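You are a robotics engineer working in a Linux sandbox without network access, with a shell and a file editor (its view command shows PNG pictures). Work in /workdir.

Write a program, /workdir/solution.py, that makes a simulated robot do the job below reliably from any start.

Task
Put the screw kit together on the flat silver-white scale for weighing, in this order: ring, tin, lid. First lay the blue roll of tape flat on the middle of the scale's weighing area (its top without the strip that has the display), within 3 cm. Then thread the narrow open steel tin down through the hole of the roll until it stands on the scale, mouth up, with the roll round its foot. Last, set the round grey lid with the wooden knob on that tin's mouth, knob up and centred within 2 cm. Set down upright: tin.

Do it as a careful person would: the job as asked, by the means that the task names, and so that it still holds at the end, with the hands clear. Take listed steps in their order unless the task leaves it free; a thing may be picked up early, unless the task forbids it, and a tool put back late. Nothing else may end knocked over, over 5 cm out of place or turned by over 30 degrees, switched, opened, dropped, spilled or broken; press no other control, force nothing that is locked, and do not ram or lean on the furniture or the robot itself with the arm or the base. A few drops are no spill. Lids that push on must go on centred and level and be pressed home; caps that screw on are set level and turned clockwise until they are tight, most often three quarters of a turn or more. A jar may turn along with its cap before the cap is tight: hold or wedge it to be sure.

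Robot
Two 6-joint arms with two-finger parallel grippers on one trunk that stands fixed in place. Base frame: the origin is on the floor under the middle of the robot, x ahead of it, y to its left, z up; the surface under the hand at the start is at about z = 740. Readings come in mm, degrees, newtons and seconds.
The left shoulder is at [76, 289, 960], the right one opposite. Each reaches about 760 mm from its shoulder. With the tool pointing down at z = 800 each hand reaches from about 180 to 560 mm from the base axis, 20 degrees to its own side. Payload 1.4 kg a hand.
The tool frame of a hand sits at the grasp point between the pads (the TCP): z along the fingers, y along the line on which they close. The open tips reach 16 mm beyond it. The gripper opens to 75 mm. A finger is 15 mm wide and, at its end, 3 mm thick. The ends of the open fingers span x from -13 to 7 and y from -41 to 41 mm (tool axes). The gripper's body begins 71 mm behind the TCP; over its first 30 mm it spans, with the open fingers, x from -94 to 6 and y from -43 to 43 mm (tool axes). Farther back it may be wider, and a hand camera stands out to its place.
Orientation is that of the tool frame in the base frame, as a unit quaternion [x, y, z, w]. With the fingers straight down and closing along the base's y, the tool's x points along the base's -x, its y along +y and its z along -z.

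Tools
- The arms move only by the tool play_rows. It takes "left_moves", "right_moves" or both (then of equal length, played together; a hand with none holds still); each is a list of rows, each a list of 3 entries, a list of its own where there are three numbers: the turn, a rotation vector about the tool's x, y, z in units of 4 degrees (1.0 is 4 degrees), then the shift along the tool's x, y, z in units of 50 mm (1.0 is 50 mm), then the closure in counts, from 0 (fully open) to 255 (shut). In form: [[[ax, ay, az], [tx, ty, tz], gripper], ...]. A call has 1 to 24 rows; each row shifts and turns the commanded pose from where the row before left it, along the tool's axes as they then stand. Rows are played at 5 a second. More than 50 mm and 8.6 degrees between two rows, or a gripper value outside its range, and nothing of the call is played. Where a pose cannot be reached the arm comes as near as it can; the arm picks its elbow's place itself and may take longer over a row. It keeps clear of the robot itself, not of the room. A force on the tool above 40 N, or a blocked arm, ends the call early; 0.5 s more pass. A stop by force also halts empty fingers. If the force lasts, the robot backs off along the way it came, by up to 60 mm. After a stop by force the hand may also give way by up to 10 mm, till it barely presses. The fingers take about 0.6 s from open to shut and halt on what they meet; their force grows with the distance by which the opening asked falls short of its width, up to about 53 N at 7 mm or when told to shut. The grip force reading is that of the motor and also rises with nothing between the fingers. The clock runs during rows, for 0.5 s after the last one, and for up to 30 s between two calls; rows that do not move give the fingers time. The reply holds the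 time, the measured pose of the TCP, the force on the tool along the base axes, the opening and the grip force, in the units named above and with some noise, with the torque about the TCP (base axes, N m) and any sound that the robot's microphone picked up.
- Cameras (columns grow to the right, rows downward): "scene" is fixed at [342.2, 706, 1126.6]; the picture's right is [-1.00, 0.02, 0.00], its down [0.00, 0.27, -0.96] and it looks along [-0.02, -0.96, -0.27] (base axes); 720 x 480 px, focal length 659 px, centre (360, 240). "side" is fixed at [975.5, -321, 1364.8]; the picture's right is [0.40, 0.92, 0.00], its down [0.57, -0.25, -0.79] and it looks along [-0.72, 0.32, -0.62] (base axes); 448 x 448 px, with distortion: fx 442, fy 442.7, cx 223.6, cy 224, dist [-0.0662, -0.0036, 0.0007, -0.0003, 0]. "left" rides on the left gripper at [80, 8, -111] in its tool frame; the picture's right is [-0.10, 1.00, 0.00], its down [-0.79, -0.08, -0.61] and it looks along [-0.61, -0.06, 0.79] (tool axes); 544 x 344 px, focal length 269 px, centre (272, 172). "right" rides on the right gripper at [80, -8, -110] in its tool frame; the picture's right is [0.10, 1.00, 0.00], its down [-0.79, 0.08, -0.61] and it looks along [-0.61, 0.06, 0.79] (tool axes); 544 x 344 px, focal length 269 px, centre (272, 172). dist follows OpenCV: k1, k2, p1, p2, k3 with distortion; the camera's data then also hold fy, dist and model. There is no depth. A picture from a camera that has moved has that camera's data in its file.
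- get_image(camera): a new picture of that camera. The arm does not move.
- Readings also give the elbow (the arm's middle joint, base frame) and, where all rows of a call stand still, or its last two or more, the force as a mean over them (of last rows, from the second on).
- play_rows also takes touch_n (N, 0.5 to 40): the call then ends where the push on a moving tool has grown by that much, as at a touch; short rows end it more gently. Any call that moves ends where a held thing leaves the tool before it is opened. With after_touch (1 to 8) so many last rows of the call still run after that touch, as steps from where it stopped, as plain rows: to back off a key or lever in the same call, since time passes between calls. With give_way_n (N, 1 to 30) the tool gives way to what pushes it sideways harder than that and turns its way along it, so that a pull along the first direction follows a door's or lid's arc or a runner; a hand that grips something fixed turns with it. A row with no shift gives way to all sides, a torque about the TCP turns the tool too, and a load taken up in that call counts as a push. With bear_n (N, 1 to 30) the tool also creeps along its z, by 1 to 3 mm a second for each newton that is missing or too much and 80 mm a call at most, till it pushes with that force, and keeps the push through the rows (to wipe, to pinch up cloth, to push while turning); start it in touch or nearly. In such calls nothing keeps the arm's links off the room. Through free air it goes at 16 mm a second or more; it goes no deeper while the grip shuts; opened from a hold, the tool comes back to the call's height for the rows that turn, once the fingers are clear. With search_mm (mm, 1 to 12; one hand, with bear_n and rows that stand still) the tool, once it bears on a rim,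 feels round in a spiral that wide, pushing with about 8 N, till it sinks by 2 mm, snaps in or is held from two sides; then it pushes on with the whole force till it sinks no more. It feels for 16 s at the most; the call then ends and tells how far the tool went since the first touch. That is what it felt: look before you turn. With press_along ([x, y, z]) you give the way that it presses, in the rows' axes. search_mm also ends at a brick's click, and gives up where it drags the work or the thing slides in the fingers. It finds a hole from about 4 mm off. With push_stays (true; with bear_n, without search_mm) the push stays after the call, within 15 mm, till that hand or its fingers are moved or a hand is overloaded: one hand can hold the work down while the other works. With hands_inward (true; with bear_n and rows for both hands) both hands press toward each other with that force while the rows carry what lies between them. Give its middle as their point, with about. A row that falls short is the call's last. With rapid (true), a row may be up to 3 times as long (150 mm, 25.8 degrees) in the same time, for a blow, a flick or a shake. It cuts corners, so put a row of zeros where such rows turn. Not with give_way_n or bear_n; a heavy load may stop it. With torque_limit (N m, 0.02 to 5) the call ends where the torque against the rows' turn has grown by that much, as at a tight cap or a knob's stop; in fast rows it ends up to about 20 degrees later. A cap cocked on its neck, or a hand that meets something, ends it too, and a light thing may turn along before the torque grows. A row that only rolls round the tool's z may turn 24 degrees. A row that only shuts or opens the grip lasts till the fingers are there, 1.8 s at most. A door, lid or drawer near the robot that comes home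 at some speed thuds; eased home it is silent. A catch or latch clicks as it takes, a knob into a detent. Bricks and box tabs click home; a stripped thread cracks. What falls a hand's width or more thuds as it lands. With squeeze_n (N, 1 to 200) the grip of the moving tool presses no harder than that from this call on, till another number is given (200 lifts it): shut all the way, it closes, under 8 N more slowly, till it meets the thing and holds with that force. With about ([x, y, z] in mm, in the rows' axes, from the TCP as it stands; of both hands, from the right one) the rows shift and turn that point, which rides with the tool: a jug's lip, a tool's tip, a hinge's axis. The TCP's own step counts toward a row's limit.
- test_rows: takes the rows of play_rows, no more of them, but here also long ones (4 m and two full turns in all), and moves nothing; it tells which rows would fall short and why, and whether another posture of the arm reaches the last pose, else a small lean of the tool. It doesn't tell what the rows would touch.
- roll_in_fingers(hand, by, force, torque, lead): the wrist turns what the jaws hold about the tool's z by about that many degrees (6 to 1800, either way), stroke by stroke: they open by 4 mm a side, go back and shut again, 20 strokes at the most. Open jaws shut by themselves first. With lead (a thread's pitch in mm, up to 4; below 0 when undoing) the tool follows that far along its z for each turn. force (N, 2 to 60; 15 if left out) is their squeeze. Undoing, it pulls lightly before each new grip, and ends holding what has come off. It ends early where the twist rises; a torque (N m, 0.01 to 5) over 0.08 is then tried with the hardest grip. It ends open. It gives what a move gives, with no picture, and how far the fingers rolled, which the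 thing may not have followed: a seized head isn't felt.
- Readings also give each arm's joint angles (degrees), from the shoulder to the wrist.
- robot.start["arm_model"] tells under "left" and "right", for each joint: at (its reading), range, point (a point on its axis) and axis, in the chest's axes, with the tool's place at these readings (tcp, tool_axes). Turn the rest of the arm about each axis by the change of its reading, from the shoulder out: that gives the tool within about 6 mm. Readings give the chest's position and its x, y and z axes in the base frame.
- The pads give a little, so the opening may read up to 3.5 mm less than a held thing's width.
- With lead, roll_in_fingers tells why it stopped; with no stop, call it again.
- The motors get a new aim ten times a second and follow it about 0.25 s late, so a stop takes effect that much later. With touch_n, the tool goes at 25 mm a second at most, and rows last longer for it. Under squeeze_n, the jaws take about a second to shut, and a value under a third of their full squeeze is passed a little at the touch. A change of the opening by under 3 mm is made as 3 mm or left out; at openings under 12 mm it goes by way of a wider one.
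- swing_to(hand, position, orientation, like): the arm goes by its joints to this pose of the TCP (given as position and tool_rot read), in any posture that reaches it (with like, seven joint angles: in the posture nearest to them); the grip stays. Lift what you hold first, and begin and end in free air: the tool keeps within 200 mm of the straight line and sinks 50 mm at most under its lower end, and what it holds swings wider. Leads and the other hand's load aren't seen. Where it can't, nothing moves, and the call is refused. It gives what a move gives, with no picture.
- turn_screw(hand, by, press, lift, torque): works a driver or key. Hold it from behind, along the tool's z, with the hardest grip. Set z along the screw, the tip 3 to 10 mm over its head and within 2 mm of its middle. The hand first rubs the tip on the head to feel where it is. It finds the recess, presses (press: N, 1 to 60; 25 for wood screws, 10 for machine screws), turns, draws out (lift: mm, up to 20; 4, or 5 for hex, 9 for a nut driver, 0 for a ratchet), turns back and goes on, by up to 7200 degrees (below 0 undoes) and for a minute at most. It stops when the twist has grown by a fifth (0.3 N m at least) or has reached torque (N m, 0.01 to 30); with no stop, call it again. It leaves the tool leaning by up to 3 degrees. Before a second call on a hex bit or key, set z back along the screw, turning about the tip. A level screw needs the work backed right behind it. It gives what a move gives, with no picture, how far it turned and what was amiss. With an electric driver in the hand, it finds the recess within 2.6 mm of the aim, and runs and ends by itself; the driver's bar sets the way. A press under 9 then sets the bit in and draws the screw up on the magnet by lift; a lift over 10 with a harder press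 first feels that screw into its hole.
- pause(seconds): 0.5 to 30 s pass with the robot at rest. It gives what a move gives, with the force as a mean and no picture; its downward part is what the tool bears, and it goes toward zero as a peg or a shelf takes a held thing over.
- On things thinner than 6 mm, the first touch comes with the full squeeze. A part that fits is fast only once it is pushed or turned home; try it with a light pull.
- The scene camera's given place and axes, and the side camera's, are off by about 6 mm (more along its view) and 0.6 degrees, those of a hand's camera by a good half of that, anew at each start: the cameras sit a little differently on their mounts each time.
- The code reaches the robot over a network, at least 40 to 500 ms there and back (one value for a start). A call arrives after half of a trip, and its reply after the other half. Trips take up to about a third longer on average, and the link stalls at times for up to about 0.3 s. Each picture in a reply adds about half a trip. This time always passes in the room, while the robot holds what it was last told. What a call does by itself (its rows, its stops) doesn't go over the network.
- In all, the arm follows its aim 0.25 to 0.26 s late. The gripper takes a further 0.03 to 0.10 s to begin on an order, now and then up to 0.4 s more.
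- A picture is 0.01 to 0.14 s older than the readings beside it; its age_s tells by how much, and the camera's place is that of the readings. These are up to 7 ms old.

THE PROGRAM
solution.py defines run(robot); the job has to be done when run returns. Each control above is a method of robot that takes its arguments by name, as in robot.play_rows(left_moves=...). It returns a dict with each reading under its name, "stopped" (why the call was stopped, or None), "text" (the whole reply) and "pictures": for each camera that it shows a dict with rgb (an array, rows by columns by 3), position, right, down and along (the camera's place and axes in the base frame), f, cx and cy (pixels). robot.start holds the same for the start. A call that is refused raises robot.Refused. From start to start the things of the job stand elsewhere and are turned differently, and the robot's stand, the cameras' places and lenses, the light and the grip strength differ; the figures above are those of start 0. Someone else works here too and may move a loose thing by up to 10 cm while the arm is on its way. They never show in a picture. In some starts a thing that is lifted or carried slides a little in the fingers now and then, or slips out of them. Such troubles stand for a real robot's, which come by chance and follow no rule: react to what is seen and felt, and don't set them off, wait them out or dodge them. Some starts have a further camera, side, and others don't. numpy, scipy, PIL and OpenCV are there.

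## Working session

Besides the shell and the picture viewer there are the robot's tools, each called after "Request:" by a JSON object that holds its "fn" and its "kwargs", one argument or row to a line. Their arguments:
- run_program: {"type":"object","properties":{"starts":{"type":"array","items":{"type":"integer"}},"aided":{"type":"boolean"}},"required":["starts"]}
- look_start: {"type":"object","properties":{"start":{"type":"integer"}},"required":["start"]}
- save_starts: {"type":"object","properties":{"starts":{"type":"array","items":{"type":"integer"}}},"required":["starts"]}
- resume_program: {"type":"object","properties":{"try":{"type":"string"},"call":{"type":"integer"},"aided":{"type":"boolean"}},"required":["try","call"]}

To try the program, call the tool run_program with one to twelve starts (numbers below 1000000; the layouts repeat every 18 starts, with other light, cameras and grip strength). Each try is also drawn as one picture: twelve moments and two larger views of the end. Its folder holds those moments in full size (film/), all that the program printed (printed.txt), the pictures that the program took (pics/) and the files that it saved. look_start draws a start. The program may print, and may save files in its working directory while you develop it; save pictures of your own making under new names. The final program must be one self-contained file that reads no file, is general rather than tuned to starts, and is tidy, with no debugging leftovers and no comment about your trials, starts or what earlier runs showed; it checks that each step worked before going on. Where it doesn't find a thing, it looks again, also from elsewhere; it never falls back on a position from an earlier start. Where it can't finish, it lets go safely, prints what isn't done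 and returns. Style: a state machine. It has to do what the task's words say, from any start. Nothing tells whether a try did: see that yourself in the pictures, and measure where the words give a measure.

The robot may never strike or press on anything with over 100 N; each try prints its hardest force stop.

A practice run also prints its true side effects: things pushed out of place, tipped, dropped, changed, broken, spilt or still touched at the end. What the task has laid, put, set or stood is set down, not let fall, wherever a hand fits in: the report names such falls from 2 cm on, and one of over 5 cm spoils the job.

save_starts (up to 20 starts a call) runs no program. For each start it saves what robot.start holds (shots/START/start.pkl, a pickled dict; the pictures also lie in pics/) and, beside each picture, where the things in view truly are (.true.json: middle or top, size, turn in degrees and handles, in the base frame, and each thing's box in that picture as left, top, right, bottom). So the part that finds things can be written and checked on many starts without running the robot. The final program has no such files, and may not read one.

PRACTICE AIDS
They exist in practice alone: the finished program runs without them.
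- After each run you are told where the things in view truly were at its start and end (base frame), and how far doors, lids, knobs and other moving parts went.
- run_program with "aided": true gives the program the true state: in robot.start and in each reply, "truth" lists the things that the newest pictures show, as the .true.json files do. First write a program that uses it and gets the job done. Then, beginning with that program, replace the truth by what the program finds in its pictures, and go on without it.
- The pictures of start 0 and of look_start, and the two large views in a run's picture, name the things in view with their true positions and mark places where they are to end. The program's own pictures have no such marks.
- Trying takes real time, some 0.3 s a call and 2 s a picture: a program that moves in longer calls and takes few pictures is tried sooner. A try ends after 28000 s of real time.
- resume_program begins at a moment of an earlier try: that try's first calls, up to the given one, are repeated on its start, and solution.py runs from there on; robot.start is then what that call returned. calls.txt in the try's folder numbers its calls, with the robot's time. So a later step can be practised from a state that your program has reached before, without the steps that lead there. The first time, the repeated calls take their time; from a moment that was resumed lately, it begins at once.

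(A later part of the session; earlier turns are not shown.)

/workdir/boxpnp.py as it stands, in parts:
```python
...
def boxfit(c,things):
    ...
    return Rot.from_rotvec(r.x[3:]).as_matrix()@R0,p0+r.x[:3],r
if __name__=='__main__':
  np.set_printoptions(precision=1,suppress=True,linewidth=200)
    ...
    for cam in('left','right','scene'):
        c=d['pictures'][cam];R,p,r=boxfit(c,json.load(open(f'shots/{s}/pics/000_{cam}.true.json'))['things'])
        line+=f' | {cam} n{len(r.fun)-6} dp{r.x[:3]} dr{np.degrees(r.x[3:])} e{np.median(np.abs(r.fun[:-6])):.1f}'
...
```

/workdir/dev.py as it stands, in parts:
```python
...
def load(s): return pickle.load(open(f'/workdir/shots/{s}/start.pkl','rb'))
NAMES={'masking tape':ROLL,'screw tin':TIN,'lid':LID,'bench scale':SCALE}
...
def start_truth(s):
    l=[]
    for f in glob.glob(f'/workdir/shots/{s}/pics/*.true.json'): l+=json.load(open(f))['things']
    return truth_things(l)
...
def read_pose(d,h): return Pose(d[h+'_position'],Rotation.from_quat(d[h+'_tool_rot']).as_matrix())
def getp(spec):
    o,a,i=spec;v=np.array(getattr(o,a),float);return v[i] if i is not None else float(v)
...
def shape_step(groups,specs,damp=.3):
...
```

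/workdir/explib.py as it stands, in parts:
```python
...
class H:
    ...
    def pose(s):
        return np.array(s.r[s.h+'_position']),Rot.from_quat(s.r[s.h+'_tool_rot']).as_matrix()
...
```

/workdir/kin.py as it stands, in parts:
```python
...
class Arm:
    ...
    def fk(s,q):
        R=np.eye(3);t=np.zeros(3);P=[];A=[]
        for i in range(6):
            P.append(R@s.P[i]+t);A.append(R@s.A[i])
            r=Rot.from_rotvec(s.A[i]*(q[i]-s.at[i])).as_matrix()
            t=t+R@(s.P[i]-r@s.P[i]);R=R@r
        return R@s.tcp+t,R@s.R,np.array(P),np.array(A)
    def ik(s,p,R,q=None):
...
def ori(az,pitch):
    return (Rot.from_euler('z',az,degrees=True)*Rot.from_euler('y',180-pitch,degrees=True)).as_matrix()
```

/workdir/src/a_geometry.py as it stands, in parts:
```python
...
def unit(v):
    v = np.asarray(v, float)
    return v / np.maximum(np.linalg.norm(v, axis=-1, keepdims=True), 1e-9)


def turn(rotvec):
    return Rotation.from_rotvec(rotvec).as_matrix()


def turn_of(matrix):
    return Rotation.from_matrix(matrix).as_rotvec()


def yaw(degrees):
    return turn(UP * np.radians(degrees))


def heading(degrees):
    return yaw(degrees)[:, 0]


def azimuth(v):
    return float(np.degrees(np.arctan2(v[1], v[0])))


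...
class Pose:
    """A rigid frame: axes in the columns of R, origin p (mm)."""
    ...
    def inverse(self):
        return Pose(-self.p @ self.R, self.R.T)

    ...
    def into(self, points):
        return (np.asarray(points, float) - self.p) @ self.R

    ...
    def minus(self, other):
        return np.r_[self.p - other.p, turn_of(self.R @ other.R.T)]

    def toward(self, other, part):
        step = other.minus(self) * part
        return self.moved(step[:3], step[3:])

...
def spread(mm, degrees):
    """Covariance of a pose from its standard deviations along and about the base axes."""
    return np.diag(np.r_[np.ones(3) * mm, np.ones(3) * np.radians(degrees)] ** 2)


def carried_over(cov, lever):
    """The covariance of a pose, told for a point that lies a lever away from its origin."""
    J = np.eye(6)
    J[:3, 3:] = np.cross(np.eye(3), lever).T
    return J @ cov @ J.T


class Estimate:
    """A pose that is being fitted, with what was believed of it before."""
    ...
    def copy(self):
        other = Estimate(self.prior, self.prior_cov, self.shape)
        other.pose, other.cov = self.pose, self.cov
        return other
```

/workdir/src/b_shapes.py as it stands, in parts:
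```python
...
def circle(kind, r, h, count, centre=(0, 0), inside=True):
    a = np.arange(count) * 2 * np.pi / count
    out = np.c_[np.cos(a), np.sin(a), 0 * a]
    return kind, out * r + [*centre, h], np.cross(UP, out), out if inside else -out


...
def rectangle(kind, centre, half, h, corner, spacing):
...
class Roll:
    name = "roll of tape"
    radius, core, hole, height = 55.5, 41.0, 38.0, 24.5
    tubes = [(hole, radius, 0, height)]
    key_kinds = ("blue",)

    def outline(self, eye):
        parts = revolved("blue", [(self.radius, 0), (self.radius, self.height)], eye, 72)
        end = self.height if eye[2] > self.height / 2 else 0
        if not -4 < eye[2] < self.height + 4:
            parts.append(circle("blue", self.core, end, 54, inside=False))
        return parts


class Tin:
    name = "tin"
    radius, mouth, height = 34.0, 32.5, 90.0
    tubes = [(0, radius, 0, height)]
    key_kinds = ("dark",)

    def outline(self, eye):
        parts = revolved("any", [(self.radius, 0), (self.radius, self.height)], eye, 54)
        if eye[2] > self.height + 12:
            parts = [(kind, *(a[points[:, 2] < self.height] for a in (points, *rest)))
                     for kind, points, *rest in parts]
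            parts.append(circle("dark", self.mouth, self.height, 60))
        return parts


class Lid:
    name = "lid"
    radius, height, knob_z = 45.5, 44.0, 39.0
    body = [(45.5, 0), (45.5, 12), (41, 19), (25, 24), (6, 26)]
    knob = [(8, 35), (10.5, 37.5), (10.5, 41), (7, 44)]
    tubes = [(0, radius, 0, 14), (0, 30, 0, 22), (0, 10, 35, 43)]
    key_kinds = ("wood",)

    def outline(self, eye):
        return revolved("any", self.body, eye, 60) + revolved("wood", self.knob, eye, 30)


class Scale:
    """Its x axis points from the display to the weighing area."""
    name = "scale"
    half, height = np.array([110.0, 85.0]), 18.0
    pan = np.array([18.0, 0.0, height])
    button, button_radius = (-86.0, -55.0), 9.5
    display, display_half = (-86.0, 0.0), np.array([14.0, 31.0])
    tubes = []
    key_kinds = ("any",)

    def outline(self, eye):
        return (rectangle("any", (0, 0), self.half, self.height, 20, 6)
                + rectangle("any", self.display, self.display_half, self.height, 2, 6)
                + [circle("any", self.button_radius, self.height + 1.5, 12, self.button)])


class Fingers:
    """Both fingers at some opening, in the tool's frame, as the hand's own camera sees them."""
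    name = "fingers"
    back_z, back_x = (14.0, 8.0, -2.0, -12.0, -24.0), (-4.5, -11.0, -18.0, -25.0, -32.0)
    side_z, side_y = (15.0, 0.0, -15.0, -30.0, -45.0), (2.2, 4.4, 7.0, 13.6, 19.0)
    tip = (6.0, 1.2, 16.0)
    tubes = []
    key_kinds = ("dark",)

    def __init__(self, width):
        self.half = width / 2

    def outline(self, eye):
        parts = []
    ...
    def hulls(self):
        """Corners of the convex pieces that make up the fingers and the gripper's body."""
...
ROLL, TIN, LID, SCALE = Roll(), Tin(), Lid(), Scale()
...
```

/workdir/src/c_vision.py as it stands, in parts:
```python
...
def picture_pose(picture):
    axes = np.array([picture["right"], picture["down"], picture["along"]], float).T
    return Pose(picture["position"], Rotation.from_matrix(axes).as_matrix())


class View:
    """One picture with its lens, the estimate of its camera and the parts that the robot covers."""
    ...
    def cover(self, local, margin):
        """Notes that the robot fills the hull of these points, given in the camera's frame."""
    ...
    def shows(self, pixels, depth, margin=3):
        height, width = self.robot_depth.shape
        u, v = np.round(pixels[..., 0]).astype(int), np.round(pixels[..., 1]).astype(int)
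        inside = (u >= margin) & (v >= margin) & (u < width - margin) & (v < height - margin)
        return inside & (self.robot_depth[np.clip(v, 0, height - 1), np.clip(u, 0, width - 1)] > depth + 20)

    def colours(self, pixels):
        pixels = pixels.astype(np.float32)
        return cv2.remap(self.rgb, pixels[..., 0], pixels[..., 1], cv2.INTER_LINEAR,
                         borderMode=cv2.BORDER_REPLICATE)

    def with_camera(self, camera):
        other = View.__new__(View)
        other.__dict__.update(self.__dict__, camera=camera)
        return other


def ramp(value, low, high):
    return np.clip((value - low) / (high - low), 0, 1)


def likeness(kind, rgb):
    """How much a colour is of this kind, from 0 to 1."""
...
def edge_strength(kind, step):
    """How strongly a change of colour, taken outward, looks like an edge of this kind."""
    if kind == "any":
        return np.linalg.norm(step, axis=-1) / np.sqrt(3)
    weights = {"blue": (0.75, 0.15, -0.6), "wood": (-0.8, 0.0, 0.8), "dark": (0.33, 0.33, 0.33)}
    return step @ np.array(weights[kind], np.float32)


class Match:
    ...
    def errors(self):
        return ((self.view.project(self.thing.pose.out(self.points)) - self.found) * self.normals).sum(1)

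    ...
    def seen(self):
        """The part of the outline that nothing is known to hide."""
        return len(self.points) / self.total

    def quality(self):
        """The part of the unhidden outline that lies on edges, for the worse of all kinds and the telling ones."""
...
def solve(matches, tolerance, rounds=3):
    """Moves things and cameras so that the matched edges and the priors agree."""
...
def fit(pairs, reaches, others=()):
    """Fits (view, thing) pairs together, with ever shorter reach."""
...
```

View /workdir/v/a.png

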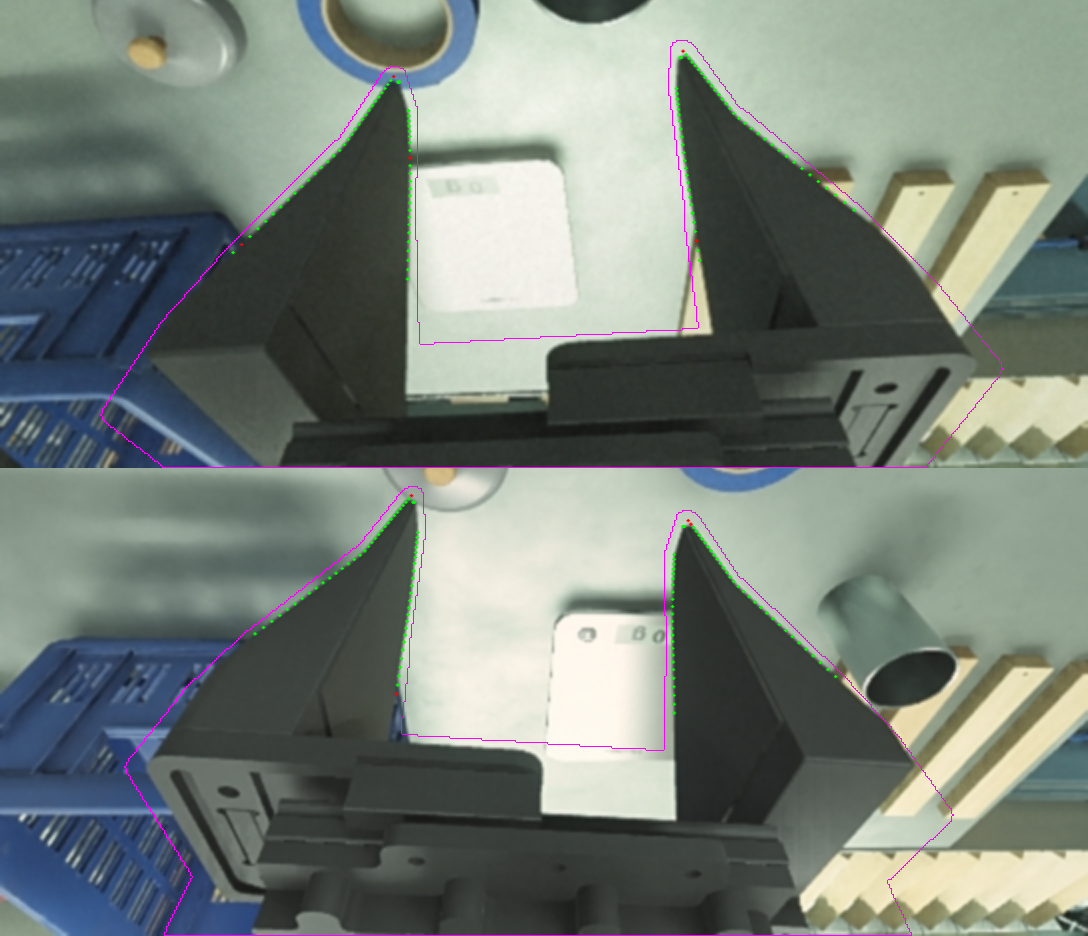

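```bash
cd /workdir; python3 - <<'E'
p='src/b_shapes.py';s=open(p).read()
s=s.replace("(-4.5, -11.0, -18.0, -25.0, -32.0)","(-3.8, -10.1, -18.5, -24.7, -32.6)").replace("(2.2, 4.4, 7.0, 13.6, 19.0)","(1.1, 4.1, 6.7, 13.1, 19.4)").replace("tip = (6.0, 1.2, 16.0)","tip = (3.9, 1.2, 16.0)")
s=s.replace("knob = [(8, 35), (10.5, 37.5), (10.5, 41), (7, 44)]","knob = [(8, 34), (11, 37), (11, 40), (7, 43)]")
s=s.replace("display, display_half = (-86.0, 0.0), np.array([14.0, 31.0])","display, display_half = (-88.0, 0.0), np.array([13.0, 30.0])")
open(p,'w').write(s)
E
cat > t5.py <<'E'
from dev import *
import boxpnp
def hand_view(pic,rd,h,M=None,width=75):
    T=read_pose(rd,h);M0=T.inverse()*picture_pose(pic)
    if M is None:
        v=View(h,pic,Estimate(M0,spread(4,.4)));t=Estimate(Pose(),spread(.01,.001),Fingers(width));fit([(v,t)],(20,14,10,6,4,3,2));M=v.camera.pose
    c=T*M
    v=View(h,pic,Estimate(c,carried_over(spread(10,4),c.p-T.p)))
    for hl in Fingers(width).hulls(): v.cover(M.into(hl),1)
    v.M=M;v.T=T
    return v
if __name__=='__main__':
  S=[]
  for s in range(18):
    d=load(s);T=start_truth(s)
    things=[Estimate(p,spread([.3,.3,.02] if sh in(ROLL,TIN) else .05,.02),sh) for sh,p in T.items()]
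    pairs=[]
    for cam,c in d['pictures'].items():
        R,p,r=boxpnp.boxfit(c,[t for t in json.load(open(f'shots/{s}/pics/000_{cam}.true.json'))['things'] if t['name'] in NAMES])
        v=hand_view(c,d,cam) if cam in('left','right') else View(cam,c,Estimate(picture_pose(c),spread(6,.6)))
        v.camera.pose=Pose(p,R)
        ms=fit([(v,t) for t in things],(10,8,5,3,2),things)
        q=[m.quality() for m in ms]
        if sum(x>.55 for x in q)>=2 and q[[t.shape for t in things].index(ROLL)]>.8: pairs+=[(v,m.thing) for m in ms if m.seen()>.25]
        else: print('skip',s,cam,np.round(q,2).tolist())
    S.append((things,pairs))
  specs=[(Roll,a,None) for a in('radius','core','height')]+[(Tin,a,None) for a in('radius','mouth','height')]
  specs+=[(Lid,'body',i) for i in[(0,0),(0,1),(1,0),(1,1),(2,1),(3,1)]]+[(Lid,'knob',i) for i in[(0,1),(1,0),(2,0),(3,1)]]
  specs+=[(Scale,'half',0),(Scale,'half',1),(Scale,'display',0),(Scale,'display',1),(Scale,'display_half',0),(Scale,'display_half',1),(Scale,'button_radius',None),(Scale,'height',None)]
  for it in range(8):
    G=[fit(p,(3 if it<4 else 2,),t) for t,p in S];shape_step(G,specs,1)
  for sp in specs: print(sp[0].__name__,sp[1],sp[2],round(getp(sp),2),end='; ')
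  print()
  G=[fit(p,(2,2),t) for t,p in S]
  for s,g in enumerate(G):
    line=f'{s:2d}'
    for v in {id(m.view):m.view for m in g}.values():
        if v.name in('left','right'):
            e=(v.camera.pose*v.M.inverse()).minus(v.T)*[1,1,1,57.3,57.3,57.3]
            line+=f' {v.name} {e} '
    print(line)
  for sh in (ROLL,TIN,LID,SCALE):
    for nm in('scene','side','left','right'): print(sh.name,nm,np.percentile([m.quality() for g in G for m in g if m.thing.shape is sh and m.view.name==nm],[0,20,50])*100,end=' | ')
    print()
E
python3 t5.py
```

```text
skip 0 right [0.08, 0.03, 0.12, 0.44]
skip 12 left [0.05, 0.98, 0.0, 0.08]
Roll radius None 55.74; Roll core None 41.49; Roll height None 24.72; Tin radius None 34.02; Tin mouth None 32.42; Tin height None 90.12; Lid body (0, 0) 44.79; Lid body (0, 1) -1.07; Lid body (1, 0) 45.06; Lid body (1, 1) 15.79; Lid body (2, 1) 20.08; Lid body (3, 1) 24.08; Lid knob (0, 1) 35.01; Lid knob (1, 0) 10.31; Lid knob (2, 0) 10.06; Lid knob (3, 1) 43.69; Scale half 0 109.98; Scale half 1 83.93; Scale display 0 -86.23; Scale display 1 -0.35; Scale display_half 0 11.81; Scale display_half 1 29.98; Scale button_radius None 9.11; Scale height None 17.23; 
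 0 left [ 1.4  7.  -1.1  0.6  2.6 -0.4] 
 1 right [ 0.8 -2.8 -3.4 -2.2 -1.   2. ]  left [-0.1  1.2 -1.1  1.  -1.4 -1.2] 
 2 right [-3.7  0.8 -1.8  1.6  0.2  1.6]  left [ 0.9  1.2 -2.2  0.4 -0.2 -0.5] 
 3 right [-0.4  1.9 -2.  -0.9 -0.9 -3.4]  left [ 2.9  5.  -2.5  3.9 -0.6 -4.2] 
 4 right [ 1.8 -8.5 -1.2 -3.1  2.1  0.9]  left [-2.1 -6.6 -1.9 -1.1 -3.5 -0.1] 
 5 right [-2.5  1.  -2.   0.9 -0.5 -1. ]  left [ 0.8  2.8 -3.1  3.7 -1.6 -3.7] 
 6 right [-1.5  5.2 -0.5  0.2 -2.6 -0.2]  left [ 0.3 -3.1 -2.5 -1.4 -2.1  2.3] 
 7 right [-1.   2.9 -1.5  1.3 -1.2 -3.1]  left [ 1.1  4.8 -2.   0.6  2.1  0.8] 
 8 right [-2.7  8.8 -1.7  1.6 -3.7 -2.2]  left [-0.1  0.3 -1.  -0.  -0.9  2.1] 
 9 right [-0.1  1.7 -2.9 -1.9 -2.  -3.6]  left [ 0.   0.2 -2.5  1.3 -1.4  3. ] 
10 right [  5.5 -15.4  -3.3  -3.8   3.2   1.4]  left [ 0.2  1.1 -1.8  0.3 -0.3 -2.1] 
11 right [-1.7 -0.7  0.5 -0.3  0.2  1.5]  left [ 0.1  2.4 -1.5 -0.2  2.5  1.7] 
12 right [-0.5  2.  -3.1 -1.1 -2.4  2.1] 
13 right [ 1.7  1.2 -2.7 -1.  -1.9  2.2]  left [ 0.4  1.5 -1.9  0.9  0.5  0.8] 
14 right [-0.5 -0.7 -2.3  0.   0.7 -3.8]  left [ 1.2  2.8 -1.6  1.4  0.1 -2.1] 
15 right [ 1.3 -4.3 -3.1 -1.7  0.6  1.3]  left [-0.5  2.1 -0.5  1.2  0.1  1.7] 
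16 right [  2.1 -10.6  -3.1  -3.    2.3   2.3]  left [ 0.1  5.1 -1.5  2.1  1.3  0.8] 
17 right [-3.3  6.3 -1.9  1.8 -1.5 -2.4]  left [ 3.2  8.3 -2.   2.4  1.8 -6.3] 
roll of tape scene [89.8 95.5 96.9] | roll of tape side [97.6 97.9 98.5] | roll of tape left [94.6 98.  98.4] | roll of tape right [97.  97.5 98.5] | 
tin scene [84.2 88.7 90.4] | tin side [74.4 86.7 91.5] | tin left [75.2 79.9 84.5] | tin right [73.2 75.8 79.1] | 
lid scene [56.7 70.7 77.5] | lid side [59.  71.4 84.9] | lid left [55.6 66.4 72.5] | lid right [59.3 78.4 84.5] | 
scale scene [74.4 79.3 81.9] | scale side [70.3 82.3 87.9] | scale left [77.  84.7 86.7] | scale right [56.5 80.5 82. ] | 
```

```bash
cd /workdir; python3 - <<'E'
p='src/b_shapes.py';s=open(p).read()
s=s.replace("55.5, 41.0, 38.0, 24.5","55.7, 41.5, 38.0, 24.7").replace("34.0, 32.5, 90.0","34.0, 32.4, 90.0")
s=s.replace("radius, height, knob_z = 45.5, 44.0, 39.0","radius, height, knob_z = 45.0, 44.0, 39.0")
s=s.replace("body = [(45.5, 0), (45.5, 12), (41, 19), (25, 24), (6, 26)]","body = [(44.9, 0), (45.0, 15.7), (41, 20.1), (25, 24.1), (6, 26)]")
s=s.replace("knob = [(8, 34), (11, 37), (11, 40), (7, 43)]","knob = [(8, 35), (10.3, 37), (10.1, 40), (7, 43.7)]")
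s=s.replace("np.array([110.0, 85.0]), 18.0","np.array([110.0, 84.2]), 18.0").replace("(-86.0, -55.0), 9.5","(-86.0, -55.0), 9.1")
s=s.replace("(-88.0, 0.0), np.array([13.0, 30.0])","(-86.0, 0.0), np.array([12.0, 30.0])")
s=s.replace('''        return (rectangle("any", (0, 0), self.half, self.height, 20, 6)
                + rectangle("any", self.display, self.display_half, self.height, 2, 6)
                + [circle("any", self.button_radius, self.height + 1.5, 12, self.button)])''','''        return (rectangle("any", (0, 0), self.half, self.height - 0.7, 20, 6)
                + rectangle("mark", self.display, self.display_half, self.height, 2, 6)
                + [circle("mark", self.button_radius, self.height + 1, 16, self.button)])''')
s=s.replace('''    tubes = []
    key_kinds = ("any",)''','''    tubes = []
    key_kinds = ("mark",)''')
open(p,'w').write(s)
p='src/c_vision.py';s=open(p).read()
s=s.replace('''    if kind == "any":
        return np.linalg''','''    if kind in ("any", "mark"):
        return np.linalg''')
open(p,'w').write(s)
E
cat > src/d_search.py <<'E'


# ---------------------------------------------------------------- finding things

CELL = 2.5
GRID_X, GRID_Y = np.meshgrid(np.arange(170, 920, CELL), np.arange(-560, 620, CELL), indexing="ij")
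ANYWHERE = spread([60, 60, 0.3], [0.1, 0.1, 0.1])
ANY_WAY_ROUND = spread([60, 60, 0.3], [0.1, 0.1, 10])


def from_above(view, z):
    """The picture laid onto a level plane, the pixels it comes from and where it can be trusted."""
    local = view.camera.pose.into(np.dstack([GRID_X, GRID_Y, np.full_like(GRID_X, z)]))
    pixels = view.pixels(local)
    return view.colours(pixels), pixels, view.shows(pixels, local[..., 2]).astype(np.float32)


def ring_mean(values, valid, inner, outer):
    n = int(outer / CELL) + 1
    r = np.hypot(*np.mgrid[-n:n + 1, -n:n + 1]) * CELL
    kernel = ((r >= inner) & (r <= outer)).astype(np.float32)
    kernel /= kernel.sum()
    known = cv2.filter2D(valid, -1, kernel)
    return cv2.filter2D((values * valid).astype(np.float32), -1, kernel) / np.maximum(known, 0.55)


def peaks(score, count, least):
    score, found = score.copy(), []
    while len(found) < count and score.max() > least:
        i = np.unravel_index(score.argmax(), score.shape)
        found.append(i)
        score[np.hypot(GRID_X - GRID_X[i], GRID_Y - GRID_Y[i]) < 30] = 0
    return found


def round_candidates(view, shape, foot_z):
    """Places where the colours at the thing's top look like it."""
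    rgb, _, valid = from_above(view, foot_z + (LID.knob_z if shape is LID else shape.height))
    if shape is ROLL:
        blue = likeness("blue", rgb)
        score = (ring_mean(blue, valid, 44, 53) - 1.5 * ring_mean(blue, valid, 0, 34)
                 + 0.3 * ring_mean(likeness("wood", rgb), valid, 25, 40))
    elif shape is TIN:
        dark = likeness("dark", rgb) * (1 - likeness("blue", rgb))
        score = ring_mean(dark, valid, 0, 29) - ring_mean(dark, valid, 36, 46)
    else:
        wood = likeness("wood", rgb)
        score = ring_mean(wood, valid, 0, 9) - 2 * ring_mean(wood, valid, 16, 34)
    return [Pose([GRID_X[i], GRID_Y[i], foot_z]) for i in peaks(score, 3, 0.25)]


def scale_candidates(view):
    """Places and turns at which edges form the scale's rectangle; each both ways round."""
    rgb, pixels, valid = from_above(view, TABLE_Z + SCALE.height)
    sharp = np.hypot(cv2.Sobel(view.rgb, -1, 1, 0), cv2.Sobel(view.rgb, -1, 0, 1)).mean(2) / 8
    pixels = pixels.astype(np.float32)
    edge = ramp(cv2.remap(sharp, pixels[..., 0], pixels[..., 1], cv2.INTER_LINEAR), 1.5, 5) * valid
    edge *= 1 - cv2.dilate(np.maximum(likeness("wood", rgb), likeness("blue", rgb)), np.ones((3, 3))) * 0.7
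    gx, gy = cv2.Sobel(rgb, -1, 0, 1), cv2.Sobel(rgb, -1, 1, 0)
    direction = 0.5 * np.arctan2(2 * (gx * gy).sum(2), (gx * gx - gy * gy).sum(2))
    best, best_angle = np.zeros_like(edge), np.zeros_like(edge)
    for angle in range(0, 180, 4):
        score = 0
        for out, half, reach in ((angle, *SCALE.half), (angle + 90, *SCALE.half[::-1])):
            facing = cv2.dilate((edge * (np.abs(np.cos(direction - np.radians(out))) > 0.96)).astype(np.float32),
                                np.ones((2, 2)))
            steps = np.outer(np.arange(20 - reach, reach - 20, 2.0), heading(out + 90)[:2])
            n = int(np.linalg.norm(SCALE.half) / CELL) + 1
            for sign in (-1, 1):
                cells = np.round((steps + sign * half * heading(out)[:2]) / CELL).astype(int) + n
                kernel = np.zeros((2 * n + 1, 2 * n + 1), np.float32)
                np.add.at(kernel, tuple(cells.T), 1 / len(cells))
                score = score + np.sqrt(np.maximum(cv2.filter2D(facing, -1, kernel), 0)) / 4
        best_angle[score > best] = angle
        best = np.maximum(best, score)
    return [Pose([GRID_X[i], GRID_Y[i], TABLE_Z], yaw(best_angle[i] + flip))
            for i in peaks(best, 3, 0.5) for flip in (0, 180)]


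def trial(view, thing, reaches, others):
    """Fits a copy of the thing in this view alone, and leaves the view's camera as it is."""
    camera = Estimate(view.camera.pose, view.camera.cov)
    return fit([(view.with_camera(camera), thing.copy())], reaches, others)[0]


def merit(match):
    """How far a match speaks for the thing being there; 0 if it does not."""
    if match.seen() < 0.22:
        return 0.0
    return max(0.0, match.quality() - 0.5) * min(1.0, match.seen() / 0.6)


def search(view, shape, foot_z, others):
    """All good matches of a shape that stands upright at this height, anywhere in the view."""
    if shape is SCALE:
        guesses = [Estimate(pose, ANY_WAY_ROUND, shape) for pose in scale_candidates(view)]
    else:
        guesses = [Estimate(pose, ANYWHERE, shape) for pose in round_candidates(view, shape, foot_z)]
    matches = [trial(view, guess, (8, 5, 3, 2), others) for guess in guesses]
    return [m for m in matches if merit(m) > 0]


def agree(a, b):
    """Whether two estimates can be of one and the same pose."""
    gap = a.pose.minus(b.pose)
    cov = a.cov[:3, :3] + b.cov[:3, :3] + np.eye(3) * 9
    turned = a.shape is SCALE and abs(gap[5]) > np.radians(15)
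    return gap[:3] @ np.linalg.solve(cov, gap[:3]) < 16 and not turned


def best_agreeing(found):
    """Of lists of matches, one list per view, the set that agrees and has the most merit."""
    sets = []
    for seed in (m for matches in found for m in matches):
        near = ([m for m in matches if agree(m.thing, seed.thing)] for matches in found)
        sets.append([max(matches, key=merit) for matches in near if matches])
    return max(sets, key=lambda matches: sum(map(merit, matches)), default=[])


def adopt(matches, views, thing):
    """Ties matches that were fitted singly to the shared estimates, without their outliers."""
    for m in matches:
        m.weight = m.weight * (np.abs(m.errors()) < 1.5)
        if thing.shape is not SCALE:
            change = thing.pose.R.T @ m.thing.pose.R
            m.points = m.points @ yaw(azimuth(change[:, 0])).T
        m.view, m.thing = next(v for v in views if v.name == m.view.name), thing
    return matches
E
cat > t6.py <<'E'
from dev import *
from t5 import hand_view
import time
def survey(d,cams):
    views=[hand_view(c,d,cam) if cam in('left','right') else View(cam,c,Estimate(picture_pose(c),spread(6,.6))) for cam,c in d['pictures'].items() if cam in cams]
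    things={};allm=[];info=''
    for sh in (ROLL,TIN,LID,SCALE):
        found=[search(v,sh,TABLE_Z,list(things.values())) for v in views]
        ms=best_agreeing(found)
        info+=f' | {sh.name[:4]} '+' '.join(m.view.name[:2]+f'{merit(m)*100:.0f}' for m in ms)+' x:'+' '.join(m.view.name[:2]+f'{merit(m)*100:.0f}' for f in found for m in f if m not in ms)
        if not ms: continue
        b=min(ms,key=lambda m:np.trace(m.thing.cov[:3,:3]))
        things[sh]=Estimate(b.thing.pose,b.thing.prior_cov,sh)
        things[sh].prior=b.thing.prior
        allm+=adopt(ms,views,things[sh])
        solve(allm,100);solve(allm,2)
    fit([(m.view,m.thing) for m in allm],(3,2),list(things.values()))
    return things,info
if __name__=='__main__':
  for s in map(int,sys.argv[2:]):
    d=load(s);T=start_truth(s);t0=time.time()
    things,info=survey(d,sys.argv[1].split(','))
    print(s,f'{time.time()-t0:.1f}s',*[things[sh].pose.minus(T[sh])[[0,1,5] if sh is SCALE else [0,1]]*([1,1,57.3] if sh is SCALE else 1) if sh in things else 'NONE' for sh in (ROLL,TIN,LID,SCALE)],info)
E
python3 t6.py scene,left,right,side $(seq 0 17)
```

```text
0 6.2s [ 2.2 -0.8] [ 2.8 -1.3] [ 1.6 -0.7] [ 1.6 -1.5 -0.1]  | roll sc8 ri48 le48 si48 x: | tin sc41 ri30 le28 si38 x: | lid sc28 ri39 le30 si36 x: | scal sc30 ri29 si42 x:sc0 le33
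1 7.3s [-0.1 -1.3] [ 0.4 -1.2] [-0.3 -1.4] [-0.7 -1.5 -0.1]  | roll sc48 ri47 le48 si49 x: | tin sc45 ri32 le41 si32 x: | lid sc34 ri34 le26 si21 x: | scal sc26 le36 si13 x:
2 6.0s [ 3.  -1.4] [ 3.1 -1.9] [ 2.8 -1.2] [ 2.9 -1.1  0.1]  | roll sc42 ri48 le48 si49 x: | tin sc44 ri30 le37 si42 x: | lid sc35 ri27 si34 x: | scal sc26 ri32 le35 si25 x:ri24
3 5.9s [-1.9  4.9] [-2.1  4.1] [-1.7  5.3] [-2.1  5.3  0. ]  | roll sc27 ri48 le49 si49 x: | tin sc41 ri37 le39 si41 x: | lid sc32 ri38 le12 si6 x: | scal sc35 si39 x:
4 6.8s [2.  7.9] [2.1 8. ] [1.9 7.9] [ 1.8  6.4 -0.2]  | roll sc49 ri49 le49 si49 x: | tin sc44 ri37 le33 si43 x: | lid sc33 ri38 le16 si39 x: | scal sc29 le19 si18 x:ri9 le22 le21 le17
5 6.5s [1.8 1.1] [1.5 1.3] [1.8 0.8] [1.8 1.7 0.1]  | roll sc22 ri48 le48 si49 x: | tin sc40 ri29 le27 si43 x: | lid sc24 ri24 si40 x: | scal sc27 ri24 le37 si37 x:ri18 le16
6 6.3s [-2.2  2.5] [-0.8  2.2] [-2.5  2.4] [-2.3  2.3 -0.2]  | roll sc48 ri49 le44 si49 x: | tin sc41 le37 si43 x: | lid sc17 ri33 si22 x: | scal sc34 le27 si33 x:le14
7 6.5s [ 4.  -4.3] [ 3.1 -4.6] [ 3.8 -3.7] [ 3.4 -4.3 -0.2]  | roll sc46 ri49 le49 si49 x: | tin sc39 ri33 le41 si40 x: | lid sc23 ri35 le23 si41 x: | scal sc18 si40 x:sc4 ri0 si1
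8 6.3s [ 4.8 -3.2] [ 5.3 -3.5] [ 3.9 -3.1] [ 3.9 -4.4 -0.3]  | roll sc47 ri48 le49 si48 x: | tin sc44 ri27 le34 si25 x: | lid sc36 ri39 si15 x: | scal sc16 si37 x:ri12 le23
9 5.9s [ 0.5 -2.3] [ 0.  -2.5] [ 0.9 -2.3] [ 0.  -0.7  0.2]  | roll sc23 ri49 le49 si49 x:sc23 | tin sc38 ri24 le39 si45 x: | lid sc21 ri36 le20 si34 x: | scal sc32 si45 x:le2 si3
10 6.5s [1.9 1.9] [1.2 2.5] [2.1 1.9] [ 1.3  1.  -0.1]  | roll sc49 ri49 le48 si48 x: | tin sc41 le28 si43 x: | lid sc8 ri32 si37 x: | scal sc33 si30 x:le10
11 6.5s [1.6 0. ] [ 2.4 -0.6] [2.3 0.9] [ 1.6 -0.4 -0.1]  | roll sc47 ri36 le49 si49 x: | tin sc42 le30 si45 x: | lid sc36 ri13 si45 x: | scal sc22 ri34 le28 si33 x:ri8 ri31 le18 le21 si3
12 6.2s [ 5.3 -3.6] [ 4.8 -3.4] [ 5.3 -3.4] [ 5.6 -2.6  0.3]  | roll sc35 ri47 le46 si48 x: | tin sc39 le32 si43 x: | lid sc21 ri28 si42 x: | scal sc32 ri22 le31 si21 x:le21 le22 si5
13 7.6s [-1.2  1.7] [-1.7  1.3] [-1.2  2. ] [-2.   1.6  0.1]  | roll sc40 ri49 le48 si49 x: | tin sc36 ri35 le36 si39 x: | lid sc35 ri38 le29 si31 x:sc35 | scal sc28 le15 si35 x:
14 6.2s [1.5 0.3] [1.6 0.3] [1.  0.2] [ 1.5  0.4 -0. ]  | roll sc48 ri49 le49 si40 x: | tin sc40 ri33 le35 si32 x: | lid sc2 ri22 le14 si17 x: | scal sc8 si37 x:si11
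15 5.6s [ 0.1 -0.1] [ 0.3 -0.4] [-0.7  0. ] [-0.2 -0.2  0. ]  | roll sc49 ri49 le49 si43 x: | tin sc40 ri30 le39 si41 x: | lid sc28 ri25 si34 x: | scal sc39 ri29 le28 si28 x:le24
16 5.8s [5.1 3. ] [5.2 3. ] [5.3 3. ] [5.1 2.8 0. ]  | roll sc49 ri42 le49 si49 x: | tin sc39 ri31 le38 si37 x: | lid sc21 ri38 le4 si41 x: | scal sc36 si41 x:sc15 le21 le0 si7
17 5.9s [ 4.2 -2.1] [ 2.3 -1. ] [ 6.1 -2.1] [ 4.5 -1.4  0.4]  | roll sc49 ri49 le49 si48 x: | tin sc43 ri27 le34 si43 x: | lid sc24 ri23 le20 si42 x: | scal sc36 si38 x:
```

```bash
cd /workdir; cat > t7.py <<'E'
from kin import *
import re
np.set_printoptions(precision=2,suppress=True,linewidth=200)
L=pickle.load(open('runs/002_start9/log.pkl','rb'))
d=L[0][1];a=Arm(d,'left')
lines=[l for l in open('runs/002_start9/printed.txt') if ' left t ' in l and ' cmd ' in l]
R=[(t,r) for t,r in L[1:] if 'clock' in r]
O={'a':ori(0,0),'b':ori(-20,25),'c':ori(-25,45),'d':ori(-25,52),'e':ori(-24,54),'f':ori(-25,52),'g':ori(0,0)}
prev=a.at;Rc=None
for l,(t,r) in zip(lines,R):
    p=np.array(re.search(r'cmd \[(.*?)\]',l).group(1).split(),float);Rc=O.get(t,Rc)
    qm=np.radians(np.array(r['left_joint angles'])[[0,1,3,4,5,6]])
    qc,_=a.ik(p,Rc,qm);pf,Rf,_,_=a.fk(qm)
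    if t in O or len(sys.argv)>1 if 'sys' in dir() else True: print(t.ljust(4),'dq',np.degrees(qc-prev),'err',np.degrees(qm-qc),'fk-read',pf-r['left_position'])
    prev=qc
E
python3 t7.py | sed -n '1,5p;9p;14p;19,36p;43,45p'
```

```text
a    dq [-5.14  8.58 -8.1  -0.25  0.46 -4.84] err [ 0.05 -0.54  0.51  0.22 -0.2   0.43] fk-read [ 0.09 -0.13 -0.34]
zero dq [ 0. -0.  0. -0.  0. -0.] err [ 0.05 -0.53  0.51  0.22 -0.1   0.43] fk-read [ 0.    0.13 -0.37]
b    dq [ -9.06 -11.74  15.83 -29.    -2.06 -28.61] err [ 0.11  0.91 -0.72  0.61  0.17  0.34] fk-read [ 0.1   0.04 -0.39]
c    dq [ 11.86  -4.25  25.37 -41.18   3.45   5.83] err [-0.15  0.36 -0.58  0.49 -0.58 -0.39] fk-read [-0.11 -0.23 -0.47]
x+1  dq [-0.08  0.18 -0.2   0.02 -0.06 -0.06] err [-0.17  0.18 -0.38  0.48 -0.52 -0.33] fk-read [ 0.21  0.2  -0.27]
x+1  dq [-0.08  0.19 -0.21  0.02 -0.06 -0.06] err [ 0.06 -0.26  0.14  0.4  -0.3  -0.1 ] fk-read [ 0.25 -0.49  0.4 ]
y+1  dq [-0.16 -0.09  0.1  -0.01 -0.11 -0.11] err [ 0.26  0.19 -0.27  0.26  0.17  0.26] fk-read [ 0.18 -0.57  0.06]
y-1  dq [ 0.16  0.09 -0.1   0.01  0.11  0.11] err [-0.15 -0.26  0.24  0.2  -0.2  -0.21] fk-read [ 0.06 -0.46  0.06]
z+2  dq [-0.   -0.23 -0.26  0.49  0.   -0.  ] err [-0.04 -0.03  0.5  -0.28 -0.2  -0.2 ] fk-read [-0.05 -0.39  0.16]
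z+2  dq [-0.   -0.23 -0.26  0.49 -0.    0.  ] err [-0.04  0.2   0.76 -0.57 -0.2  -0.2 ] fk-read [-0.28 -0.38 -0.22]
z+2  dq [ 0.   -0.22 -0.27  0.49 -0.    0.  ] err [-0.14  0.41  0.63 -0.66 -0.2  -0.21] fk-read [ 0.39 -0.32  0.03]
z+2  dq [-0.   -0.21 -0.27  0.49 -0.   -0.  ] err [-0.14  0.63  0.51 -0.65 -0.2  -0.21] fk-read [ 0.21 -0.03 -0.06]
z-2  dq [ 0.    0.22  0.27 -0.48  0.    0.  ] err [-0.14  0.41  0.24 -0.16 -0.2  -0.21] fk-read [ 0.31  0.17 -0.06]
z-2  dq [ 0.    0.22  0.27 -0.48  0.   -0.  ] err [-0.04  0.18 -0.02  0.22 -0.2  -0.2 ] fk-read [ 0.32 -0.52  0.18]
z-2  dq [ 0.    0.22  0.27 -0.49  0.   -0.  ] err [-0.04 -0.04  0.01  0.11 -0.2  -0.2 ] fk-read [-0.09 -0.62 -0.36]
z-2  dq [ 0.    0.22  0.26 -0.49  0.   -0.  ] err [-0.05 -0.26 -0.26  0.4  -0.1  -0.2 ] fk-read [ 0.16 -0.17 -0.18]
d    dq [ -0.79  28.26 -29.69  -5.58  -0.5   -0.63] err [ 0.25 -1.02  0.83  0.08  0.3   0.42] fk-read [ 0.29 -0.14 -0.31]
e    dq [ -2.08  33.47 -53.12  17.64  -0.86  -0.66] err [ 0.23 -0.69  0.66 -0.77  0.16  0.28] fk-read [-0.15 -0.25 -0.98]
x-1  dq [ 0.04 -0.36  0.71 -0.34  0.03  0.02] err [ 0.19 -0.32 -0.05 -0.43  0.23  0.26] fk-read [-0.03 -0.08 -0.58]
x-1  dq [ 0.04 -0.36  0.72 -0.35  0.03  0.02] err [ 0.15 -0.06 -0.27 -0.18  0.19  0.23] fk-read [ 0.15 -0.14  0.11]
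x-1  dq [ 0.04 -0.36  0.7  -0.34  0.03  0.02] err [ 0.11  0.3  -0.67  0.06  0.16  0.21] fk-read [ 0.22 -0.22  0.31]
x-1  dq [ 0.04 -0.36  0.72 -0.35  0.03  0.02] err [ 0.07  0.56 -0.59  0.12  0.13  0.19] fk-read [ 0.1  -0.05  0.2 ]
x-1  dq [ 0.04 -0.36  0.7  -0.34  0.03  0.02] err [ 0.13  0.92 -0.8   0.36  0.09  0.16] fk-read [-0.34 -0.59  0.16]
y+1  dq [-0.09 -0.17  0.32 -0.16 -0.07 -0.05] err [ 0.12  1.09 -0.72  0.32  0.16  0.22] fk-read [ 0.3  -0.03 -0.16]
y+1  dq [-0.09 -0.18  0.34 -0.17 -0.07 -0.06] err [ 0.21  1.06 -0.26  0.19  0.24  0.27] fk-read [-0.12 -0.41 -0.28]
y-1  dq [ 0.09  0.15 -0.3   0.15  0.07  0.05] err [ 0.02  0.59  0.67 -0.27  0.17  0.22] fk-read [0.42 0.09 0.19]
y-1  dq [ 0.09  0.12 -0.23  0.11  0.08  0.05] err [ 0.03  0.47  0.7  -0.37  0.09  0.16] fk-read [ 0.47 -0.41  0.53]
f    dq [  1.88 -33.48  47.49 -11.99   0.69   0.54] err [-0.15  1.25 -0.89  0.32 -0.1  -0.08] fk-read [ 0.34 -0.03 -0.26]
```

```bash
cd /workdir; python3 - <<'E'
from dev import *
def ray(s,u,v):
    c=load(s)['pictures']['scene'];P=picture_pose(c);return P.p,unit(P.R@[(u-c['cx'])/c['f'],(v-c['cy'])/c['f'],1])
def tri(*rays):
    A=sum(np.eye(3)-np.outer(d,d) for p,d in rays);b=sum((np.eye(3)-np.outer(d,d))@p for p,d in rays);return np.linalg.solve(A,b)
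print(tri(ray(1,40,169),ray(0,449,208),ray(10,225,152)),tri(ray(1,46,201),ray(10,227,182)),tri(ray(1,546,167),ray(17,720,288) if 0 else ray(10,708,259)))
E
cat > src/e_arm.py <<'E'


# ---------------------------------------------------------------- arms

JOINTS = [0, 1, 3, 4, 5, 6]
DEAD_BAND = np.radians([0.18, 0.62, 0.58, 0.45, 0.2, 0.3])
OPEN = 75.0


def tool_turn(direction, pitch):
    """Fingers that close level and lean by pitch from straight down toward a direction (degrees)."""
    return yaw(direction) @ turn([0, np.radians(180 - pitch), 0])


class Halted(Exception):
    """A move was stopped or refused."""


class Arm:
    """One arm: its kinematics, its moves, and how far its hand truly lies from where it is read."""

    def __init__(self, robot, side):
        self.robot, self.side = robot, side
        self.sign = 1 if side == "left" else -1
        model = robot.start["arm_model"][side]
        chest = Pose(robot.start["chest position"], np.array(robot.start["chest axes"]).T)
        self.home = np.radians(model["at"])[JOINTS]
        self.limits = np.radians(model["range"])[JOINTS]
        self.points = chest.out(np.array(model["point"])[JOINTS])
        self.axes = unit(np.array(model["axis"])[JOINTS] @ chest.R.T)
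        self.tool = chest * Pose(model["tcp"], Rotation.from_matrix(np.array(model["tool_axes"]).T).as_matrix())
        self.span = np.linalg.norm(np.diff(self.points[1:4], axis=0), axis=1).sum()
        self.note(robot.start)
        self.command = self.reading
        self.in_step = True
        self.opening = self.width
        self.mount = self.reading.inverse() * picture_pose(robot.start["pictures"][side])
        self.error, self.error_cov, self.error_q = np.zeros(6), spread(5, 2.5), self.q

    def note(self, reply):
        self.reading = Pose(reply[self.side + "_position"],
                            Rotation.from_quat(reply[self.side + "_tool_rot"]).as_matrix())
        self.q = np.radians(reply[self.side + "_joint angles"])[JOINTS]
        self.width = reply[self.side + "_width"]

    @property
    def pose(self):
        return self.reading.moved(self.error[:3], self.error[3:])

    def as_read(self, pose):
        return pose.moved(-self.error[:3], -self.error[3:])

    def pose_cov(self):
        moved = np.degrees(np.abs(self.q - self.error_q)).max()
        return self.error_cov + spread(min(0.7 + 0.12 * moved, 6), min(0.2 + 0.04 * moved, 2))

    def seen_at(self, pose, cov):
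        self.error, self.error_cov, self.error_q = pose.minus(self.reading), cov, self.q

    def forward(self, q):
        """The tool's pose, and a point and the axis of each joint."""
        frame, points, axes = Pose(), [], []
        for point, axis, angle in zip(self.points, self.axes, q - self.home):
            points.append(frame.out(point))
            axes.append(frame.R @ axis)
            R = turn(axis * angle)
            frame = frame * Pose(point - R @ point, R)
        return frame * self.tool, np.array(points), np.array(axes)

    def inverse(self, pose, q):
        """The joint angles that come nearest to a pose, and by how many mm they miss it."""
        for _ in range(40):
            tool, points, axes = self.forward(q)
            miss = pose.minus(tool) * [1, 1, 1, 200, 200, 200]
            if np.linalg.norm(miss) < 0.02:
                break
            J = np.hstack([np.cross(axes, tool.p - points), 200 * axes])
            step = np.linalg.solve(J @ J.T + (4 + 5 * np.linalg.norm(miss)) * np.eye(6), J @ miss)
            q = np.clip(q + step * min(1, 0.4 / np.abs(step).max()), *self.limits.T)
        return q, float(np.linalg.norm(miss))

    def room(self, pose, q):
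        """Joint angles for a true pose, the reach that is left (mm) and the least turn left in a joint (degrees)."""
        q, miss = self.inverse(self.as_read(pose), q)
        points = self.forward(q)[1]
        reach = self.span - np.linalg.norm(points[3] - points[1]) - miss
        return q, reach, np.degrees(min((q - self.limits[:, 0]).min(), (self.limits[:, 1] - q).min())) - miss

    def row(self, start, end):
        closure = 255 * (1 - self.opening / OPEN)
        return [(np.degrees(turn_of(start.R.T @ end.R)) / 4).tolist(), (start.into(end.p) / 50).tolist(),
                float(np.clip(closure, 0, 255))]

    def play(self, commands, **options):
        """Commands these poses, one a row."""
        poses = [self.command]
        for pose in commands:
            step, last = pose.minus(poses[-1]), poses[-1]
            count = int(max(np.linalg.norm(step[:3]) / 48, np.degrees(np.linalg.norm(step[3:])) / 8)) + 1
            poses += [last.toward(pose, (i + 1) / count) for i in range(count)]
        for first in range(0, len(poses) - 1, 24):
            part = poses[first:first + 25]
            rows = [self.row(a, b) for a, b in zip(part, part[1:])]
            try:
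                reply = self.robot.play_rows(**{self.side + "_moves": rows}, **options)
            except self.robot.Refused as refusal:
                raise Halted(f"the {self.side} arm was refused a move: {refusal}") from refusal
            self.note(reply)
            self.command = part[-1]
            if reply["stopped"]:
                line = [a.toward(b, t) for a, b in zip(part, part[1:]) for t in np.linspace(0, 1, 20)]
                self.command = min(line, key=lambda pose: np.linalg.norm(pose.p - self.reading.p))
                self.in_step = False
                raise Halted(f"the {self.side} arm {reply['stopped']}")

    def follow(self, waypoints, speed):
        """Goes through true poses at up to this speed (mm/s); each joint is led by its dead band."""
        poses = [self.reading] + [self.as_read(pose) for pose in waypoints]
        steps = np.array([b.minus(a) for a, b in zip(poses, poses[1:])])
        lengths = np.maximum(np.linalg.norm(steps[:, :3], axis=1), 240 * np.linalg.norm(steps[:, 3:], axis=1))
        ends = np.cumsum(lengths + 1e-6)
        count = int(ends[-1] / (0.2 * speed) * 1.3) + 1
        ease = np.minimum(1, np.minimum(np.arange(count) + 1, np.arange(count, 0, -1)) / (0.25 * count + 1))
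        q = self.inverse(self.reading, self.q)[0]
        lead, run, commands = self.inverse(self.command, q)[0] - q, np.zeros(6), []
        for at in np.cumsum(ease) / ease.sum() * ends[-1]:
            i = min(np.searchsorted(ends, at), len(ends) - 1)
            before, q = q, self.inverse(poses[i].toward(poses[i + 1], 1 - (ends[i] - at) / (lengths[i] + 1e-6)), q)[0]
            way = np.sign(q - before)
            run = np.where(way == np.sign(run), run, 0) + q - before
            led = way * np.clip(way * lead, DEAD_BAND, 2.2 * DEAD_BAND)
            lead = np.where(np.abs(run) > np.radians(0.04), led, np.clip(lead, -DEAD_BAND, DEAD_BAND))
            commands.append(self.forward(q + lead)[0])
        self.play(commands)

    def settle(self, pose, within, speed=40, tries=3):
        """Goes to a true pose and corrects until the readings are within so many mm of it."""
        for _ in range(tries):
            if np.linalg.norm(pose.minus(self.pose) * [1, 1, 1, 60, 60, 60]) < within:
                return
            self.follow([pose], speed)

    def grip(self, opening, **options):
        self.opening = opening
        self.play([self.command] * 2, **options)

    def get_in_step(self):
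        """After a stop the commanded pose is only roughly known; in free air this sets it anew."""
        if not self.in_step:
            angles = np.insert(np.degrees(self.q), 2, 0.0).tolist()
            target = self.reading
            try:
                self.note(self.robot.swing_to(hand=self.side, position=target.p.tolist(), like=angles,
                                              orientation=Rotation.from_matrix(target.R).as_quat().tolist()))
            except self.robot.Refused:
                return
            self.command, self.in_step = target, True

    def hand_hulls(self):
        """Convex pieces of the hand with its wrist and camera, in the tool's frame."""
        box = np.array([(x, y, z) for x in (-1, 1) for y in (-1, 1) for z in (-1, 1)], float)
        return [*Fingers(self.width).hulls(), box * [32, 32, 50] + [-43, 0, -150],
                box * [50, 5, 5] + [35, 8 * self.sign, -123], box * [16, 13, 16] + [89, 8 * self.sign, -123]]

    def link_balls(self, q):
        """Balls (centre, radius) that fill the upper arm, the forearm and the wrist."""
        points = self.forward(q)[1]
        wrist = points[5] - unit(points[5] - points[3]) * 30
        chain = [points[1], points[2], points[3], wrist, points[4]]
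        return np.array([[*(a + (b - a) * t), 36] for a, b in zip(chain, chain[1:])
                         for t in np.linspace(0, 1, int(np.linalg.norm(b - a) / 40) + 2)])
E
python3 - <<'E'
p='/workdir/src/a_geometry.py';s=open(p).read()
s=s.replace("    return Rotation.from_rotvec(rotvec).as_matrix()","    return cv2.Rodrigues(np.array(rotvec, float))[0]")
open(p,'w').write(s)
E
python3 - <<'E'
from dev import *
import time
class Rb: start=load(9)
a=Arm(Rb,'left');t=time.time()
for i in range(20): r=a.room(Pose([690,25,780],tool_turn(-24,53)),a.q)
print((time.time()-t)/20,np.degrees(r[0]),r[1:],a.span)
for h,s in(('left',1),('right',-1)):
  a=Arm(Rb,h)
  for x,y in((400,330),(450,300),(500,350),(400,400)):
    r=a.room(Pose([x,s*y,975],tool_turn(-s*60,35)),a.q);print(h,x,y,np.degrees(r[0]),np.round(r[1:]))
E
```

```text
[ 166.8 -434.   856.5] [ 179.9 -427.2  797.1] [164.1 425.7 853.9]
0.0033125042915344237 [23.5 76.8 40.9  9.4 89.6 -0.3] (np.float64(14.39332653939967), np.float64(38.89369839741544)) 516.3395720797638
left 400 330 [-14.7   7.7  98.8  63.   56.4 -71.6] [136.  25.]
left 450 300 [ -8.2  16.1  88.9  60.4  57.8 -63.9] [107.  28.]
left 500 350 [-13.9  31.4  66.9  70.7  56.6 -70.6] [55. 17.]
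left 400 400 [-26.1  15.3  89.4  72.5  55.1 -85.2] [108.  15.]
right 400 330 [-14.6   7.7  98.8  63.   56.4 -71.5] [136.  25.]
right 450 300 [ -8.1  16.1  88.9  60.3  57.9 -63.8] [107.  28.]
right 500 350 [-13.8  31.4  67.   70.6  56.6 -70.5] [55. 17.]
right 400 400 [-26.   15.2  89.5  72.5  55.1 -85.1] [109.  16.]
```

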